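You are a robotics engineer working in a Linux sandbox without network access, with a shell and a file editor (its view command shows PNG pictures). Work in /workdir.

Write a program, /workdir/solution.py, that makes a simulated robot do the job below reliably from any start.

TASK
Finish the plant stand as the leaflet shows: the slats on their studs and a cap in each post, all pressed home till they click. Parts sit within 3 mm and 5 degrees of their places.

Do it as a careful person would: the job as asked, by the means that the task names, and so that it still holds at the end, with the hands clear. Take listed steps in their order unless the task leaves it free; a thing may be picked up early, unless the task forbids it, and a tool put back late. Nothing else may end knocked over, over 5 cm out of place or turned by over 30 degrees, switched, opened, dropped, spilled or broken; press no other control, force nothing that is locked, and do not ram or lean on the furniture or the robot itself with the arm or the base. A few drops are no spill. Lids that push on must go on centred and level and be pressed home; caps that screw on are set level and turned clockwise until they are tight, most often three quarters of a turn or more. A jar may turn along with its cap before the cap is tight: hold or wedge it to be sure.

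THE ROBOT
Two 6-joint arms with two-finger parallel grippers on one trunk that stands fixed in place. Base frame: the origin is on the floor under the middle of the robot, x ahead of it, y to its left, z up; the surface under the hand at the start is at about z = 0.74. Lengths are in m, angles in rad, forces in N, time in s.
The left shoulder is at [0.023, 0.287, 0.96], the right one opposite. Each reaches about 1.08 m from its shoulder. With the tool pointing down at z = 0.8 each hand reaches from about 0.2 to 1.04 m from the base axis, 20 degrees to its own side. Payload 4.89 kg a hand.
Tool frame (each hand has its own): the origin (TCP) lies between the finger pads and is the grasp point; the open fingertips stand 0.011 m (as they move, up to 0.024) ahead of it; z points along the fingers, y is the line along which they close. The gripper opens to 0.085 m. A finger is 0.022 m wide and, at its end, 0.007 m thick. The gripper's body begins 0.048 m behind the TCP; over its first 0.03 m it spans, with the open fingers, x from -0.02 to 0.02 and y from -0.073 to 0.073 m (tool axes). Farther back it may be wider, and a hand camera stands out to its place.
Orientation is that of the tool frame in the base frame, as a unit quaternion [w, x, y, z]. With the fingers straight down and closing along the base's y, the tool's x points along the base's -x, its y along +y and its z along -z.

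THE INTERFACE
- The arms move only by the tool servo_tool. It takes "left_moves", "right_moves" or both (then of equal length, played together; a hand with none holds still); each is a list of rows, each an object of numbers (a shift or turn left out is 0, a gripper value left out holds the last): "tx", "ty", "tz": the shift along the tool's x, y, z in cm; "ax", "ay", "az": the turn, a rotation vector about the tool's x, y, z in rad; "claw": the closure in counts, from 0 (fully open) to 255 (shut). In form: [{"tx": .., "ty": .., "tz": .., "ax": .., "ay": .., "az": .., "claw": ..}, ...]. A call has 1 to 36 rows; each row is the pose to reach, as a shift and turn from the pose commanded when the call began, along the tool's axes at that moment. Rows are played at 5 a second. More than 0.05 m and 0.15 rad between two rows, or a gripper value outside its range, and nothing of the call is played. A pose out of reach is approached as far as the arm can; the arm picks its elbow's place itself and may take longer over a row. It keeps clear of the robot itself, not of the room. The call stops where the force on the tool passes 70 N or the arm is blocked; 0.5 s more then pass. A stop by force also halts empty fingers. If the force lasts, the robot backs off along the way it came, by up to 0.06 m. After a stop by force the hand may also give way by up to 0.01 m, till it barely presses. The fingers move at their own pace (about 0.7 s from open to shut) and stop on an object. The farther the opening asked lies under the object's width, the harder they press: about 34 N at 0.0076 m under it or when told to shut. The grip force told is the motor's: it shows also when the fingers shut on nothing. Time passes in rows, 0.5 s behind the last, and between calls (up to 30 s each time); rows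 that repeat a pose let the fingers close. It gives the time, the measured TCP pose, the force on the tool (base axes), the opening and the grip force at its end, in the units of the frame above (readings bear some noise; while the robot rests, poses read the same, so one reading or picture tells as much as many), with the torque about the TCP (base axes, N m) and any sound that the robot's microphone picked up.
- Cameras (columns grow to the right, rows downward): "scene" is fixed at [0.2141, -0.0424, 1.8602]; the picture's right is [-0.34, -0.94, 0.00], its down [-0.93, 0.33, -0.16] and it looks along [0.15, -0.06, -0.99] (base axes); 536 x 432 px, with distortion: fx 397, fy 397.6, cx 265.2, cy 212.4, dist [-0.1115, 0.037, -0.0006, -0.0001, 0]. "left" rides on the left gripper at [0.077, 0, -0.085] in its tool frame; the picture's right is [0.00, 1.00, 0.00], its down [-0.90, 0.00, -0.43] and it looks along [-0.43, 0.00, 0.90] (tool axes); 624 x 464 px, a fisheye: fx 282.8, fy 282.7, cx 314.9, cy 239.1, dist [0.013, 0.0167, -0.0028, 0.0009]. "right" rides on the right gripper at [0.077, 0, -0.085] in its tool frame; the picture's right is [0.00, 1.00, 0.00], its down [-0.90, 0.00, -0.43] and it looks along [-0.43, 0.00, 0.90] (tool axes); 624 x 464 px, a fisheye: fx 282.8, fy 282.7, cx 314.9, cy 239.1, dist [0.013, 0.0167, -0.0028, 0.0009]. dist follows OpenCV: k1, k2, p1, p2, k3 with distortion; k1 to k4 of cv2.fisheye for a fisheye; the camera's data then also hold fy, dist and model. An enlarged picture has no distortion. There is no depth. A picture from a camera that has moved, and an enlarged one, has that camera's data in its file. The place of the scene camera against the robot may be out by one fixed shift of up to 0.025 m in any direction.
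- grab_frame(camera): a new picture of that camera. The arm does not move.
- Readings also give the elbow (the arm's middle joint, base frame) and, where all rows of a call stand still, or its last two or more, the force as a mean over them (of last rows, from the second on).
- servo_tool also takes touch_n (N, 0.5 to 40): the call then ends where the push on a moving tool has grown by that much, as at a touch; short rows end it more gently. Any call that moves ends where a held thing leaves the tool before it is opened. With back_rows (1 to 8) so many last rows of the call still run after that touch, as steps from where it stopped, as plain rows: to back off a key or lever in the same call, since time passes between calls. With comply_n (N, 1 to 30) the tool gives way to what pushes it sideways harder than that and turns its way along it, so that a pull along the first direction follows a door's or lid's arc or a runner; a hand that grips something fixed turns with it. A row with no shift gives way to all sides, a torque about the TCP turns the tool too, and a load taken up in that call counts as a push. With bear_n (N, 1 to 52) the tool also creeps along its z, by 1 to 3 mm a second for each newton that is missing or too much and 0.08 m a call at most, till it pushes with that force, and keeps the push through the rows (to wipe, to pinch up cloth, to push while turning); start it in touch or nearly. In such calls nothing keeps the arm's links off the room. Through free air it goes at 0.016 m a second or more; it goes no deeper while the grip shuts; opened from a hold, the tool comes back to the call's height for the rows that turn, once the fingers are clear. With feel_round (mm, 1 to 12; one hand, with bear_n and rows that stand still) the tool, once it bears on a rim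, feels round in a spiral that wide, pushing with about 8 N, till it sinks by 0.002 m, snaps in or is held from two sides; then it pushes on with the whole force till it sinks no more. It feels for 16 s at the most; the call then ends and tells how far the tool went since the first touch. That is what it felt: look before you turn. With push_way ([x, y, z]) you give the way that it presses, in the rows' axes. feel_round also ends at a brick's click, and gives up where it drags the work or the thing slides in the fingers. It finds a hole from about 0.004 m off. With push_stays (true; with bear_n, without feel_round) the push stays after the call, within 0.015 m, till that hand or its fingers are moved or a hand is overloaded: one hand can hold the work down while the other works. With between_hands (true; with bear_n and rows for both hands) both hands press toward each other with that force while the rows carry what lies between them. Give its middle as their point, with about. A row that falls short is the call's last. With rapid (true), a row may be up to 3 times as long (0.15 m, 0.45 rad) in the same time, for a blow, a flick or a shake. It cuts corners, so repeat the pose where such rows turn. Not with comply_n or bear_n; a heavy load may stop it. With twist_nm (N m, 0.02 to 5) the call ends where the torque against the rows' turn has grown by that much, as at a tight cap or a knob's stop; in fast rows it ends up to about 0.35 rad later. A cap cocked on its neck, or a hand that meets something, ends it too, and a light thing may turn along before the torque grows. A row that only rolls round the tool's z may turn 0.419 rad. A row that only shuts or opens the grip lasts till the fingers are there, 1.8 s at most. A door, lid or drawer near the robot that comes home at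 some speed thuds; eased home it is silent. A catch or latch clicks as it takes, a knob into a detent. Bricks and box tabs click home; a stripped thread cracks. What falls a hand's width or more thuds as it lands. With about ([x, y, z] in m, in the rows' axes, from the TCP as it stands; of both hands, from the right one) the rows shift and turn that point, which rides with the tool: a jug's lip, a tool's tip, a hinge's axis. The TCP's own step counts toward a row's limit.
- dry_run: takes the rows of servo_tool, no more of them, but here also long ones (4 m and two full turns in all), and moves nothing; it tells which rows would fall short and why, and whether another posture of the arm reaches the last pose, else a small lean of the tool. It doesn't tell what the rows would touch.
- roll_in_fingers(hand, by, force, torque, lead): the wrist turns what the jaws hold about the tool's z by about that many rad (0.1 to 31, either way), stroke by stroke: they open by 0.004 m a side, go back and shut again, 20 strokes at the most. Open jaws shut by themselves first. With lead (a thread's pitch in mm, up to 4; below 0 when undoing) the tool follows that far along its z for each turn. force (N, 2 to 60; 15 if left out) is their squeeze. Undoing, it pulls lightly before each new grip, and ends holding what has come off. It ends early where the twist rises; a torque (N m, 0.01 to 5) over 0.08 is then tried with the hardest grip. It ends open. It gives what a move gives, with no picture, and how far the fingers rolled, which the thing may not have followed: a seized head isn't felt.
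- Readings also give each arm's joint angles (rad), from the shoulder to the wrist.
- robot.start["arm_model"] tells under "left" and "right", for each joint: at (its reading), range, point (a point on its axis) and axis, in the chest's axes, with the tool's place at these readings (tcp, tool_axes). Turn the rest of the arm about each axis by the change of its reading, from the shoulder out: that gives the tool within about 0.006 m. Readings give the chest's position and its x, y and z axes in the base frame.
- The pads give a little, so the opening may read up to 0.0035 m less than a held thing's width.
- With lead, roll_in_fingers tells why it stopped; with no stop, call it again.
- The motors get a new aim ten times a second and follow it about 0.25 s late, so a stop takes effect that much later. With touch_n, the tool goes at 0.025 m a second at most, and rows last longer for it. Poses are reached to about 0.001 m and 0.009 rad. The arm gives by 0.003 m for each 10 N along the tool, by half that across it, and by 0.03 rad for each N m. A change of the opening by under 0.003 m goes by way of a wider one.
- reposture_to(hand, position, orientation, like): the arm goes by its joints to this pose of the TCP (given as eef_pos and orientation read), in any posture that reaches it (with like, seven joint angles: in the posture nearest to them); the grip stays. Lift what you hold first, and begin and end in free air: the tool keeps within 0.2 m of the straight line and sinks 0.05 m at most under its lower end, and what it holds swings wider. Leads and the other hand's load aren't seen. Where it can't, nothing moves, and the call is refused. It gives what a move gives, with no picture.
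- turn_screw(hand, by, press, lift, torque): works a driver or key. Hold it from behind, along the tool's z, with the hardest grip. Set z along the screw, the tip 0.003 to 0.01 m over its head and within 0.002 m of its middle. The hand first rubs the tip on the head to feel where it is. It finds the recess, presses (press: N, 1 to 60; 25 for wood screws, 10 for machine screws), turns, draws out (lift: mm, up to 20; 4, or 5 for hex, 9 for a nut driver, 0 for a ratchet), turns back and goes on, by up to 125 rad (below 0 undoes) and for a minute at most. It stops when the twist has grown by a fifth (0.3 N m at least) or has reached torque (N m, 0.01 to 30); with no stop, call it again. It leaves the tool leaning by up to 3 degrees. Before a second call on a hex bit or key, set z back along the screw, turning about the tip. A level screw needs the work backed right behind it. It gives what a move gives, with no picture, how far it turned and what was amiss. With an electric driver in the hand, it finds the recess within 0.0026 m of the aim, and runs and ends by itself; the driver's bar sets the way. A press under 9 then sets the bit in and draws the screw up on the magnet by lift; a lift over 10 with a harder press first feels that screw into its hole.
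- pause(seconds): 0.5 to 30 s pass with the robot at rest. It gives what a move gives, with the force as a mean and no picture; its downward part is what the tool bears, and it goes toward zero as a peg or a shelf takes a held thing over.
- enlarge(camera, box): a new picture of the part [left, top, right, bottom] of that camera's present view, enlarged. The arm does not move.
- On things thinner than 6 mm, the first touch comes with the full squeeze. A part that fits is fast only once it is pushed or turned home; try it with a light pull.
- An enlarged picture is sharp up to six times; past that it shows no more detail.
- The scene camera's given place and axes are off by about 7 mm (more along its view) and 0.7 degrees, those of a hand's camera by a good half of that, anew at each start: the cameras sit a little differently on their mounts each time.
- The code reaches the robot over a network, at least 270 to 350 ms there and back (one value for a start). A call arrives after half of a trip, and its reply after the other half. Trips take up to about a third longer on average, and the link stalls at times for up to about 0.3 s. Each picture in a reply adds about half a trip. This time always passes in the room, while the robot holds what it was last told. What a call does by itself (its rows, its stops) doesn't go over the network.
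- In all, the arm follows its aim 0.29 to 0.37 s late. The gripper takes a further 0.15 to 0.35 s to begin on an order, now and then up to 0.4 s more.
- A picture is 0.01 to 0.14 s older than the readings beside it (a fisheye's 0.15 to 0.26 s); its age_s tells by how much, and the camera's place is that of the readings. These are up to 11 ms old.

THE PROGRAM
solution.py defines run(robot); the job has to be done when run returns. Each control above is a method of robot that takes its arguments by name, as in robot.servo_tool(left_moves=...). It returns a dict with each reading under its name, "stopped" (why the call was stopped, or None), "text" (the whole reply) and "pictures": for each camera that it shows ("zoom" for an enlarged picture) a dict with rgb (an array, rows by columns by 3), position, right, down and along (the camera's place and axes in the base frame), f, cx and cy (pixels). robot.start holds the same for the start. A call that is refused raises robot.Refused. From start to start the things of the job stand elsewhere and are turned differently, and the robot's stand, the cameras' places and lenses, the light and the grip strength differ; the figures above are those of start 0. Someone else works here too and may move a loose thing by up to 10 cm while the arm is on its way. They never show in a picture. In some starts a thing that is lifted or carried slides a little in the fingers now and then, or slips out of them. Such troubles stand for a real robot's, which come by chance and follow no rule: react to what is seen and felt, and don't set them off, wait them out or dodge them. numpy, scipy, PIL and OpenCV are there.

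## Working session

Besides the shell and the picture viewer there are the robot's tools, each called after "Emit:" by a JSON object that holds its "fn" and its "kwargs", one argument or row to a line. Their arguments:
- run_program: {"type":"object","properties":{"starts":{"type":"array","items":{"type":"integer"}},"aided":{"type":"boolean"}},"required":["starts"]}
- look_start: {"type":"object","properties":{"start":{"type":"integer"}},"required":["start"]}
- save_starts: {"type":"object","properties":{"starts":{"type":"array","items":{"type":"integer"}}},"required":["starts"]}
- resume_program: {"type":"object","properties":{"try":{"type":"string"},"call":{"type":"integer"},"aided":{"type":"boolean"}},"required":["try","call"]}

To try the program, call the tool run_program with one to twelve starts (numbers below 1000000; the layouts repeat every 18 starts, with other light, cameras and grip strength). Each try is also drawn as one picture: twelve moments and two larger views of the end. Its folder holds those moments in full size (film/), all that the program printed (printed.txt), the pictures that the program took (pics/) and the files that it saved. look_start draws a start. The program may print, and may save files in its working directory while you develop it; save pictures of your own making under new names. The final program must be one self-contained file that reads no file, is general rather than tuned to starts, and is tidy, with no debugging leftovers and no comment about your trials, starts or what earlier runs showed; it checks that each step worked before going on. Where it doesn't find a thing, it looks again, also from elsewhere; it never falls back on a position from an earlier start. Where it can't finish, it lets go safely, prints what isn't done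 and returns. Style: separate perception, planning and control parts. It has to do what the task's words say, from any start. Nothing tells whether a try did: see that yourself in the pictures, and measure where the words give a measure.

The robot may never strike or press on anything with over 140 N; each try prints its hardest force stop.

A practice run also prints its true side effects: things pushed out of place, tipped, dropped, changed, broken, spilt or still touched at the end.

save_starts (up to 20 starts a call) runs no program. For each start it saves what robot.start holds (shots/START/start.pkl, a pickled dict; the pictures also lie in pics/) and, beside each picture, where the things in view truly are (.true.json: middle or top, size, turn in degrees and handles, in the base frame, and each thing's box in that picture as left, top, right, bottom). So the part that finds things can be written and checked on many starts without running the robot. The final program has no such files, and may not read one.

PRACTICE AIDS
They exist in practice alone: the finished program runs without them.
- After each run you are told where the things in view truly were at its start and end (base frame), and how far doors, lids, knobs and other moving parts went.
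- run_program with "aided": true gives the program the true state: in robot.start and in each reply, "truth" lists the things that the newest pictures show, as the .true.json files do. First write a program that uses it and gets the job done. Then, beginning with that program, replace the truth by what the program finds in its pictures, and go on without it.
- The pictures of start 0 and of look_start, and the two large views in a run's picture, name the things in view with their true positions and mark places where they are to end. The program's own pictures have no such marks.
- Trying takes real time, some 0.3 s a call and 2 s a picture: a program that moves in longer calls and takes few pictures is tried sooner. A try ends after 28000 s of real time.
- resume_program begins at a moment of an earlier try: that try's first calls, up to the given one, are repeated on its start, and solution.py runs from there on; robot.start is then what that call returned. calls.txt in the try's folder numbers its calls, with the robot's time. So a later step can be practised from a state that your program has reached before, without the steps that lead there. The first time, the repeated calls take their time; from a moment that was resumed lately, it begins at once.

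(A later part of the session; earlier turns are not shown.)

View /workdir/runs/008_start0/film.png

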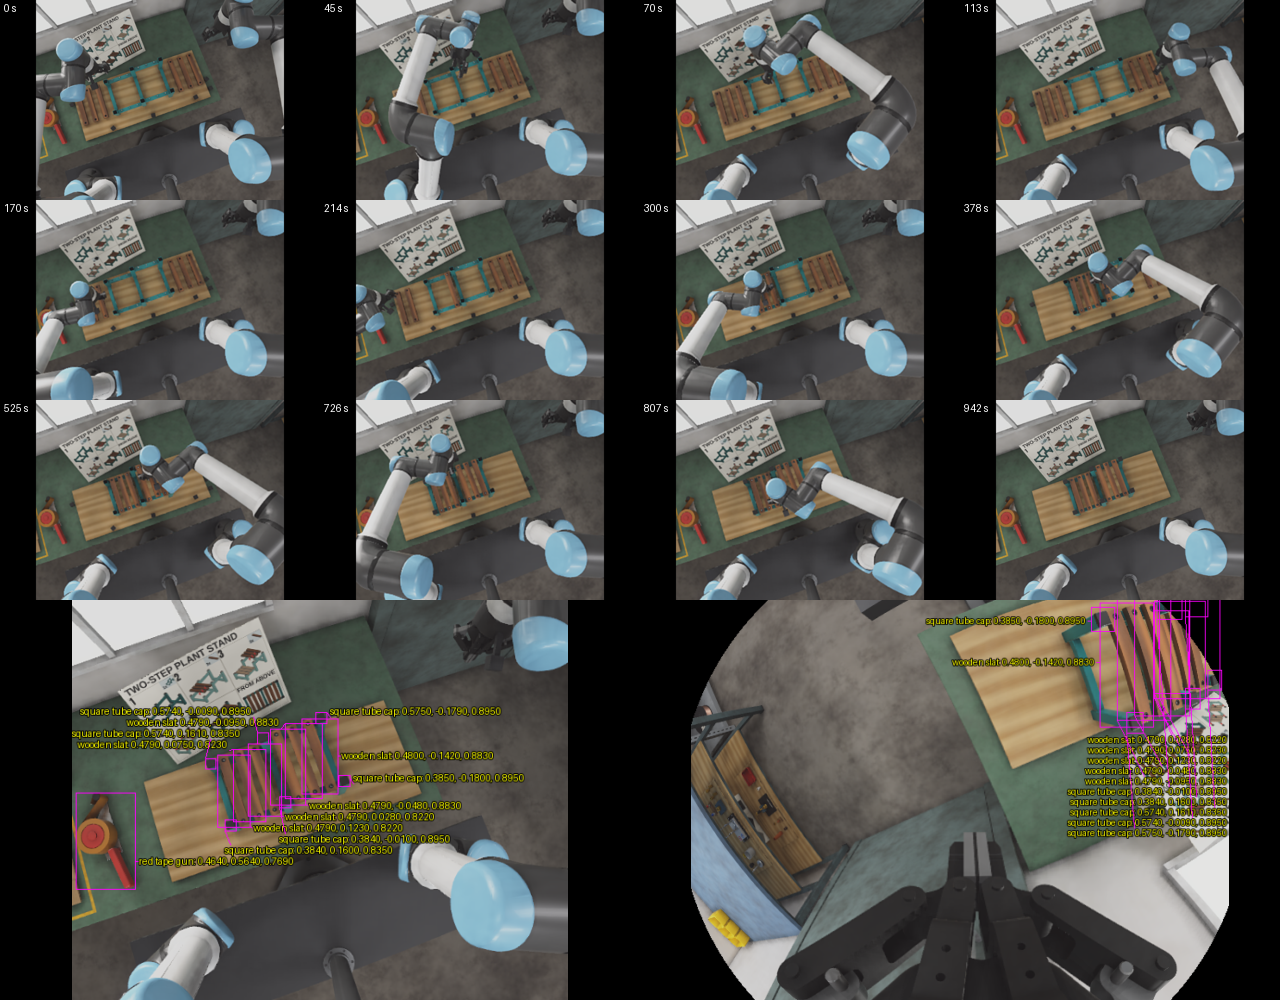

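```bash
cd /workdir; ls; ls runs; ls -la runs/008_start0 | head -20; cat runs/008_start0/printed.txt | head -50; wc -l src/*.py dev/hook.py; cat dev/hook.py; cat dev/build.sh
```

```text
dev
pics
runs
shots
solution.py
src
start0
003_start5
004_start16
005_start0
006_start0
007_start0
008_start0
total 1504
drwxr-xr-x 4 agent agent    4096 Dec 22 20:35 .
drwxr-xr-x 8 agent agent    4096 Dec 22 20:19 ..
-rw-r--r-- 1 agent agent    9129 Jan  1  1970 calls.txt
drwxr-xr-x 2 agent agent    4096 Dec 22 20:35 film
-rw-r--r-- 1 agent agent 1414028 Jan  1  1970 film.png
drwxr-xr-x 2 agent agent    4096 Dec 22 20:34 pics
-rw-r--r-- 1 agent agent     108 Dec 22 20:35 printed.txt
-rw-r--r-- 1 agent agent   86604 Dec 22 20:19 solution.py
#169 high slat 2: the slat is no longer where it was
#410 [('low slat 3', True, False)]
calls 410 real 942s
  329 src/p1.py
  509 src/p2.py
  366 src/p3.py
  148 src/p4.py
  325 src/p5.py
   71 dev/hook.py
 1748 total


# ===== development hook (not part of the final program)
import pickle as _pickle, time as _time, traceback as _tb
np.set_printoptions(precision=1, suppress=True, linewidth=200)
_LOG = []
_REC = []
_T0 = _time.time()
def _say(*a):
    _LOG.append(' '.join(str(x) for x in a))
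def _pack(r):
    r = dict(r)
    if r.get('pictures'):
        r['pictures'] = {k: {**v, 'rgb': cv2.imencode('.png', v['rgb'])[1]} for k, v in r['pictures'].items()}
    return r
_TRUTH = {'things': []}
_call = Link.call
def _c(self, name, **a):
    try:
        r = _call(self, name, **a)
    except Setback as e:
        _REC.append((name, a, str(e))); raise
    _REC.append((name, a, _pack(r)))
    if r.get('truth'): _TRUTH['things'] = r['truth']
    ex = [l for l in r['text'].splitlines() if not l.startswith(('clock', 'left_', 'right_', 'chest', 'truth')) and 'as much as was asked' not in l]
    if name == 'servo_tool' and ex: _say('      #%d' % len(_REC), r['clock'], ex)
    return r
Link.call = _c
def _err(name, pose, off=0.0):
    c = transform(pose, (0, 0, off)); T = [t for t in _TRUTH['things'] if name in t['name']]
    if not T: return ''
    t = min(T, key=lambda t: np.linalg.norm(t['centre'] - c))
    return 'err%s yaw%.0f/%.0f tilt%.0f/%.0f' % ((c - t['centre']) * 1000, np.degrees(np.arctan2(pose[1, 0], pose[0, 0])), t['yaw'], np.degrees(angle_between(pose[:3, 2], Z)), t['tilt'])
def _perr(kind, pose): return _err(kind.name, pose, -0.0065 if kind is CAP else 0)
def _wrap(owner, name, after):
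    f = owner[name] if isinstance(owner, dict) else getattr(owner, name)
    def g(*a, **k):
        t = _time.time(); r = f(*a, **k); m = after(r, *a, **k)
        if m is not None: _say('#%d %s' % (len(_REC), name), m, '(%.0fs)' % (_time.time() - t) if _time.time() - t > 3 and isinstance(owner, dict) else '')
        return r
    if isinstance(owner, dict): owner[name] = g
    else: setattr(owner, name, g)
_G = globals()
_wrap(_G, 'find_stand', lambda r, *a: '%.2f %s' % (r[1], r[0][:2, 3] * 1000))
_wrap(_G, 'calibrate', lambda r, s, st: 'n%d mount%s typ%.2f z%.1f %s' % (len(s), r[1] * 1000, r[2], r[0][2, 3] * 1000, _err('frame', r[0], .0735)))
_wrap(_G, 'find_board', lambda r, v, st: difference(st, r)[[0, 1, 5]] * 1000)
_wrap(_G, 'measure_part', lambda r, sc, kind, near, *a: '   %s %s %s' % (kind.name, near[:3, 3] * 1000, 'None' if r is None else 'ag%.2f/%.2f n%d %s z%.1f tilt%.0f %s' % (r.agreement, r.ring_agreement, r.edges, r.pose[:2, 3] * 1000, r.pose[2, 3] * 1000, np.degrees(angle_between(r.pose[:3, 2], Z)), _perr(kind, r.pose))))
_wrap(_G, 'update_parts', lambda r, sc, *a: '%d slats %d caps' % (sum(p.kind is SLAT for p in sc.parts), sum(p.kind is CAP for p in sc.parts)))
_wrap(_G, 'measure_held', lambda r, kind, exp, tool, view: 'ag%.2f/%.2f n%d d%s %s' % (r.agreement, r.ring_agreement, r.edges, np.r_[(r.pose - exp)[:3, 3] @ tool[:3, :3], rotation_vector(r.pose[:3, :3] @ exp[:3, :3].T) @ tool[:3, :3]] * 1000, _perr(kind, r.pose)))
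_rs = relocate_stand
def relocate_stand(scene, views, hidden_by=Boxes()):
    b = scene.stand; n = _rs(scene, views, hidden_by)
    _say('#%d relocate n%d moved%s %s' % (len(_REC), n, difference(b, scene.stand)[[0, 1, 5]] * 1000, _err('frame', scene.stand, .0735))); return n
_wrap(_G, 'plan_transfer', lambda r, P, part, seat, stops=2: None if stops < 2 else '=== %s ' % seat.name + ('None' if r is None else '%s %s lean%.0f/%.0f open%.0f cost%.2f' % (r.side, 'seat' if r.seat else 'stage%s' % (r.goal[:2, 3] * 1000), np.degrees(lean(part.pose @ r.grasp.tool)), np.degrees(lean(r.goal @ r.grasp.tool)), r.opening * 1000, r.cost)))
_wrap(Hand, 'feel', lambda r, h, goal, force=TOUCH, **k: '  F%g left%.1f off%s f%s' % (force, r * 1000, (h.pose - goal)[:3, 3] * 1000, np.array(h.link.readings[h.side + '_contact_force'])))
_wrap(Hand, 'settle', lambda r, h, goal, tol: '  off%s bias%s' % (difference(goal, h.pose) * 1000, h.bias * 1000) if tol < .0005 else None)
_wrap(Hand, 'set_opening', lambda r, h, w: '  %.1f -> %.1f f%s' % (w * 1000, h.opening * 1000, np.array(h.link.readings[h.side + '_contact_force'])) if w or h.opening > .002 else None)
_print = print
def print(*a):
    _say('!!', *a); _print('#%d' % len(_REC), *a)
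_run = run
def run(robot):
    try:
        _run(robot)
    except Exception:
        _say(_tb.format_exc()); _print(_tb.format_exc()[-1500:])
    finally:
        if not getattr(robot, 'replay', False):
            open('log.txt', 'w').write('\n'.join(_LOG) + '\n')
            _pickle.dump((_pack(robot.start), _REC), open('rec.pkl', 'wb'))
        _print('calls', len(_REC), 'real %.0fs' % (_time.time() - _T0))
#!/bin/bash
cd /workdir
if [ "$1" = final ]; then cat src/p?.py > solution.py; else cat src/p?.py dev/hook.py > solution.py; fi
python3 -c "import ast;ast.parse(open('solution.py').read())"; wc -l solution.py
```

```bash
cd /workdir; cat src/p1.py
```

```text
"""Finish the two-step plant stand: three slats on the low step, three on the high step, then six caps.

The file has five parts: shapes (geometry and the measures of the kit), perception (pictures to poses),
planning (reach, clearance, viewpoints, grasps), control (the two hands) and the job that ties them together.
Lengths are in metres and angles in radians; a pose is a 4 x 4 matrix in the base frame.
"""
import functools
import itertools
import math
from dataclasses import dataclass

import cv2
import numpy as np
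from scipy.optimize import least_squares, linear_sum_assignment
from scipy.spatial.transform import Rotation

# =====================================================================================================
# Shapes
# =====================================================================================================

X, Y, Z = np.eye(3)
CORNER_SIGNS = np.array(list(itertools.product((-1.0, 1.0), repeat=3)))


def make_pose(rotation=None, position=(0.0, 0.0, 0.0)):
    pose = np.eye(4)
    if rotation is not None:
        pose[:3, :3] = rotation
    pose[:3, 3] = position
    return pose


def shift(x=0.0, y=0.0, z=0.0):
    return make_pose(position=(x, y, z))


def turn(axis, angle=1.0):
    return make_pose(cv2.Rodrigues(np.asarray(axis, float) * angle)[0])


def inverse(pose):
    return make_pose(pose[:3, :3].T, -pose[:3, :3].T @ pose[:3, 3])


def transform(pose, points):
    return np.asarray(points, float) @ pose[:3, :3].T + pose[:3, 3]


def unit(vectors):
    return vectors / (np.linalg.norm(vectors, axis=-1, keepdims=True) + 1e-12)


def rotation_vector(rotation):
    return Rotation.from_matrix(rotation).as_rotvec()


def nudged(pose, step):
    """The pose shifted by step[:3] and turned by step[3:], both in its own axes."""
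    return pose @ shift(*step[:3]) @ turn(step[3:])


def difference(pose, other):
    """The step that `nudged` needs to take `pose` to `other`."""
    relative = inverse(pose) @ other
    return np.concatenate([relative[:3, 3], rotation_vector(relative[:3, :3])])


def distance(pose, other):
    return float(np.linalg.norm(pose[:3, 3] - other[:3, 3]))


def angle_between(a, b):
    return math.acos(max(-1.0, min(1.0, float(a @ b))))


def turn_between(pose, other):
    return float(np.linalg.norm(difference(pose, other)[3:]))


def straight(start, goal, longest, widest):
    """Evenly spaced poses after `start` up to `goal`, at most so far and so many radians apart."""
    step = difference(start, goal)
    count = max(1, math.ceil(np.linalg.norm(step[:3]) / longest), math.ceil(np.linalg.norm(step[3:]) / widest))
    return [nudged(start, step * (index + 1) / count) for index in range(count)]


class Boxes:
    """A set of oriented boxes, each with a margin of room that it asks for."""

    def __init__(self, centres=(), halves=(), axes=None, margins=0.0):
        self.centres = np.array(centres, float).reshape(-1, 3)
        self.halves = np.array(halves, float).reshape(-1, 3)
        count = len(self.centres)
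        self.axes = np.broadcast_to(np.eye(3) if axes is None else axes, (count, 3, 3))
        self.margins = np.broadcast_to(margins, (count,))

    @classmethod
    def spanning(cls, limits, margins=0.0):
        """From rows of (x from, x to, y from, y to, z from, z to)."""
        limits = np.array(limits, float).reshape(-1, 3, 2)
        return cls(limits.mean(2), np.ptp(limits, axis=2) / 2, margins=margins)

    @classmethod
    def joined(cls, sets):
        sets = [cls(), *sets]
        return cls(*(np.concatenate([getattr(one, field) for one in sets])
                     for field in ("centres", "halves", "axes", "margins")))

    def __len__(self):
        return len(self.centres)

    def __getitem__(self, index):
        return Boxes(self.centres[index], self.halves[index], self.axes[index], self.margins[index])

    def __add__(self, other):
        return Boxes.joined([self, other])

    def at(self, pose):
        return Boxes(transform(pose, self.centres), self.halves, pose[:3, :3] @ self.axes, self.margins)

    def grown(self, amount):
        return Boxes(self.centres, self.halves + amount, self.axes, self.margins)

    def asking(self, margins):
        return Boxes(self.centres, self.halves, self.axes, margins)

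    def corners(self):
        return self.centres[:, None] + (CORNER_SIGNS * self.halves[:, None]) @ self.axes.transpose(0, 2, 1)

    def crossed_by(self, origin, points, beyond=1.0):
        """For each point: does the ray from the origin meet a box within `beyond` times the way to the point?"""
        start = np.einsum("bi,bij->bj", origin - self.centres, self.axes)[:, None]
        way = (points - origin) @ self.axes
        way = np.where(np.abs(way) < 1e-12, 1e-12, way)
        first, second = (-self.halves[:, None] - start) / way, (self.halves[:, None] - start) / way
        enter, leave = np.minimum(first, second).max(2), np.maximum(first, second).min(2)
        return ((enter < leave) & (leave > 0) & (enter < beyond)).any(0)

    def gap_to(self, other, enough=0.03):
        """The least room between the two sets beyond their margins (separating axes), up to `enough`."""
        offset = other.centres[None] - self.centres[:, None]
        margin = self.margins[:, None] + other.margins[None]
        local = np.abs(np.einsum("abi,bij->abj", offset, other.axes)) - other.halves
        rough = np.linalg.norm(np.maximum(local, 0), axis=2) - np.linalg.norm(self.halves, axis=1)[:, None]
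        i, j = np.nonzero(rough - margin < enough)
        if not len(i):
            return enough
        mine, theirs = self.axes[i].transpose(0, 2, 1), other.axes[j].transpose(0, 2, 1)
        skew = np.cross(mine[:, :, None], theirs[:, None]).reshape(-1, 9, 3)
        normals = np.concatenate([mine, theirs, unit(skew + 1e-7)], axis=1)
        extent = (np.abs(normals @ self.axes[i]) @ self.halves[i][:, :, None]
                  + np.abs(normals @ other.axes[j]) @ other.halves[j][:, :, None])
        gaps = (np.abs(normals @ offset[i, j][:, :, None]) - extent)[:, :, 0].max(1) - margin[i, j]
        return min(enough, float(gaps.min()))


# ----- The kit. The stand's origin is the middle of its foot; x runs along the slats, +y toward the low step.

BENCH_HEIGHT = 0.74
BOARD_THICKNESS = 0.01
HALF_SPAN = 0.095
POST_HALF, OPENING_HALF, BAR_HALF = 0.0125, 0.0105, 0.01
LOW_RAIL_TOP, HIGH_RAIL_TOP, CROSSBAR_TOP = 0.065, 0.125, 0.04
STUD_HEIGHT = 0.012
STUD_PLACES = (0.0375, 0.1325, 0.085)
RING_RADIUS = 0.0065
POST_TOPS = np.array([(side * HALF_SPAN, y, top) for y, top in ((0.17, 0.087), (0.0, 0.147), (-0.17, 0.147))
                      for side in (1, -1)])


def _bars(xs, ys, top, along):
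    half = [BAR_HALF] * 3
    half[along] = HALF_SPAN - POST_HALF if along == 0 else 0.085 - POST_HALF
    centres = [(x, y, top - BAR_HALF) for x in xs for y in ys]
    return Boxes(centres, [half] * len(centres))


POSTS = Boxes(POST_TOPS * (1, 1, 0.5), [(POST_HALF, POST_HALF, top / 2) for top in POST_TOPS[:, 2]])
LOW_RAILS = _bars((-HALF_SPAN, HALF_SPAN), (0.085,), LOW_RAIL_TOP, along=1)
HIGH_RAILS = _bars((-HALF_SPAN, HALF_SPAN), (-0.085,), HIGH_RAIL_TOP, along=1)
CROSSBARS = _bars((0.0,), (-0.17, 0.0, 0.17), CROSSBAR_TOP, along=0)
STAND = Boxes.joined([POSTS, LOW_RAILS, HIGH_RAILS, CROSSBARS])
STUDS = Boxes.spanning([(x - 0.003, x + 0.003, way * y - 0.003, way * y + 0.003, top, top + STUD_HEIGHT)
                        for way, top in ((1, LOW_RAIL_TOP), (-1, HIGH_RAIL_TOP))
                        for y in STUD_PLACES for x in (-HALF_SPAN, HALF_SPAN)])


@dataclass(frozen=True, eq=False)
class Kind:
    """A kind of part. Its origin is where it is gripped; z points up when it is mounted."""
    name: str
    colour: str
    shape: Boxes
    rounding: tuple      # radius of each box's edges
    symmetry: int        # alike after 1/symmetry of a turn about z
    engagement: float    # how far it travels from first entering to home

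    @property
    def top(self):
        return self.shape.halves[0, 2]

    def alike(self, pose):
        return [pose @ turn(Z, 2 * math.pi * k / self.symmetry) for k in range(self.symmetry)]


SLAT = Kind("slat", "wood", Boxes([(0, 0, 0)], [(0.108, 0.015, 0.0075)]), (0.0005,), 2, STUD_HEIGHT)
CAP = Kind("cap", "black", Boxes([(0, 0, 0), (0, 0, -0.011)], [(0.0125, 0.0125, 0.0045), (0.0103, 0.0103, 0.0065)]),
           (0.0015, 0.0012), 4, 0.013)
CAP_LYING = math.radians(77)


@dataclass(eq=False)
class Part:
    kind: Kind
    pose: np.ndarray
    failures: int = 0

    def boxes(self):
        return self.kind.shape.at(self.pose)


@dataclass(eq=False)
class Seat:
    """Where a part belongs, in the stand's axes."""
    name: str
    kind: Kind
    place: np.ndarray
    post: int = -1
    filled: bool = False
    clicked: bool = False


def leaflet_seats():
    """The twelve seats in the leaflet's order."""
    seats = [Seat(f"{level} slat {number + 1}", SLAT, shift(0, way * y, top + SLAT.top))
             for level, way, top in (("low", 1, LOW_RAIL_TOP), ("high", -1, HIGH_RAIL_TOP))
             for number, y in enumerate(STUD_PLACES)]
    return seats + [Seat(f"cap {post + 1}", CAP, shift(*top) @ shift(z=CAP.top), post)
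                    for post, top in enumerate(POST_TOPS)]


def resting(kind, rotation, x, y, support):
    """The pose of a part that rests with this rotation on a level support."""
    return shift(x, y, support - kind.shape.at(rotation).corners()[..., 2].min()) @ rotation


# ----- The work place, in the axes of the parts board's top.

BOARD = Boxes.spanning([(-0.165, 0.165, -0.41, 0.41, -BOARD_THICKNESS, 0)])
BENCH = Boxes.spanning([(-1, 1, -1.5, 1.5, -0.5, -BOARD_THICKNESS)])
LEAFLET_AND_WALL = Boxes.spanning([(0.17 + 0.025 * k, 1, -1.5, 1.5, -0.1, 0.04 + 0.047 * k) for k in range(6)]
                                  + [(0.42, 1, -1.5, 1.5, -0.1, 1.5)])
CLUTTER_HEIGHT = 0.055
TRUNK = Boxes.spanning([(-0.2, 0.16, -0.58, 0.58, 0.5, 0.8), (-0.11, -0.045, -0.03, 0.03, 0.8, 2)], margins=0.004)


class Scene:
    """What is known of the stand, its seats and the loose parts."""

    def __init__(self, stand):
        self.stand = self.board = stand
        self.seats, self.parts = leaflet_seats(), []

    def supports(self):
        return self.board[2, 3], self.board[2, 3] - BOARD_THICKNESS

    def open_posts(self):
        return [seat.post for seat in self.seats if seat.kind is CAP and not seat.filled]

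    def mounted(self, without=None):
        return Boxes.joined([seat.kind.shape.at(self.stand @ seat.place) for seat in self.seats
                             if seat.filled and seat is not without])

    def assembly(self, without=None):
        return (STAND.at(self.stand) + self.mounted(without)).asking(0.0005)

    def loose(self, without=None):
        return Boxes.joined([part.boxes() for part in self.parts if part is not without]).asking(0.002)

    def obstacles(self, without=None):
        """All that a hand must miss. Past the outermost parts, at both ends of the board, other things may lie."""
        along = transform(inverse(self.board), self.loose().corners())[..., 1]
        low, high = min(-0.5, along.min(initial=0) - 0.1), max(0.5, along.max(initial=0) + 0.1)
        clutter = Boxes.spanning([(-0.25, 1, near, far, -0.1, CLUTTER_HEIGHT) for near, far in ((-2, low), (high, 2))])
        room = (BOARD.grown((0.003, 0.003, 0)) + BENCH).asking(0.001) + LEAFLET_AND_WALL + clutter
        return Boxes.joined([room.at(self.board), TRUNK, self.assembly(), STUDS.at(self.stand), self.loose(without)])


# ----- The hand, in the tool's axes.

FULL_OPENING = 0.085
PAD_HALF_WIDTH = 0.011
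CAMERA_MOUNT = make_pose(np.array([Y, unit(np.array([-0.903, 0, -0.43])), unit(np.array([-0.43, 0, 0.903]))]).T,
                         (0.077, 0, -0.085))
HAND_BODY = Boxes.spanning([(-0.02, 0.02, -0.045, 0.045, -0.1, -0.048),
                            (-0.014, 0.014, -0.072, 0.072, -0.096, -0.064),
                            (-0.04, 0.04, -0.04, 0.04, -0.2, -0.095),
                            (-0.056, -0.028, -0.02, 0.02, -0.122, -0.08)], margins=0.005)
CAMERA_BODY = Boxes.spanning([(0.066, 0.104, -0.018, 0.018, -0.115, -0.077),
                              (0.035, 0.07, -0.008, 0.008, -0.128, -0.098)], margins=0.006)


def fingertip(opening):
    """How far the fingertips stand ahead of the TCP."""
    return math.sqrt(0.0572 ** 2 - (opening / 2 - 0.005) ** 2) - 0.0327


@functools.lru_cache(maxsize=64)
def fingers(opening):
    """Pad, back, joint and outer link of both fingers."""
    inner, tip = opening / 2, fingertip(opening)
    finger = Boxes.spanning([(-PAD_HALF_WIDTH, PAD_HALF_WIDTH, inner, inner + 0.007, tip - 0.038, tip),
                             (-0.008, 0.008, inner + 0.007, inner + 0.0145, tip - 0.04, tip - 0.0065),
                             (-0.0195, 0.0195, inner - 0.002, inner + 0.03, -0.05, tip - 0.037)], margins=(0, 0, 0.002))
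    knuckle, joint = np.array([0, 0.064, -0.07]), np.array([0, inner + 0.029, tip - 0.046])
    along = unit(joint - knuckle)
    finger += Boxes([(knuckle + joint) / 2], [(0.014, 0.008, np.linalg.norm(joint - knuckle) / 2 + 0.007)],
                    np.array([X, np.cross(along, X), along]).T, margins=0.002)
    return finger + finger.at(turn(Z, math.pi))


def hand_shape(*openings):
    return Boxes.joined([HAND_BODY, CAMERA_BODY, *map(fingers, openings)])


def blind_spots(opening):
    """What of the hand stands in its own camera's picture."""
    return fingers(opening).grown(0.0015) + Boxes.spanning([(-0.02, 0.02, -0.085, 0.085, -0.1, -0.052)])
```

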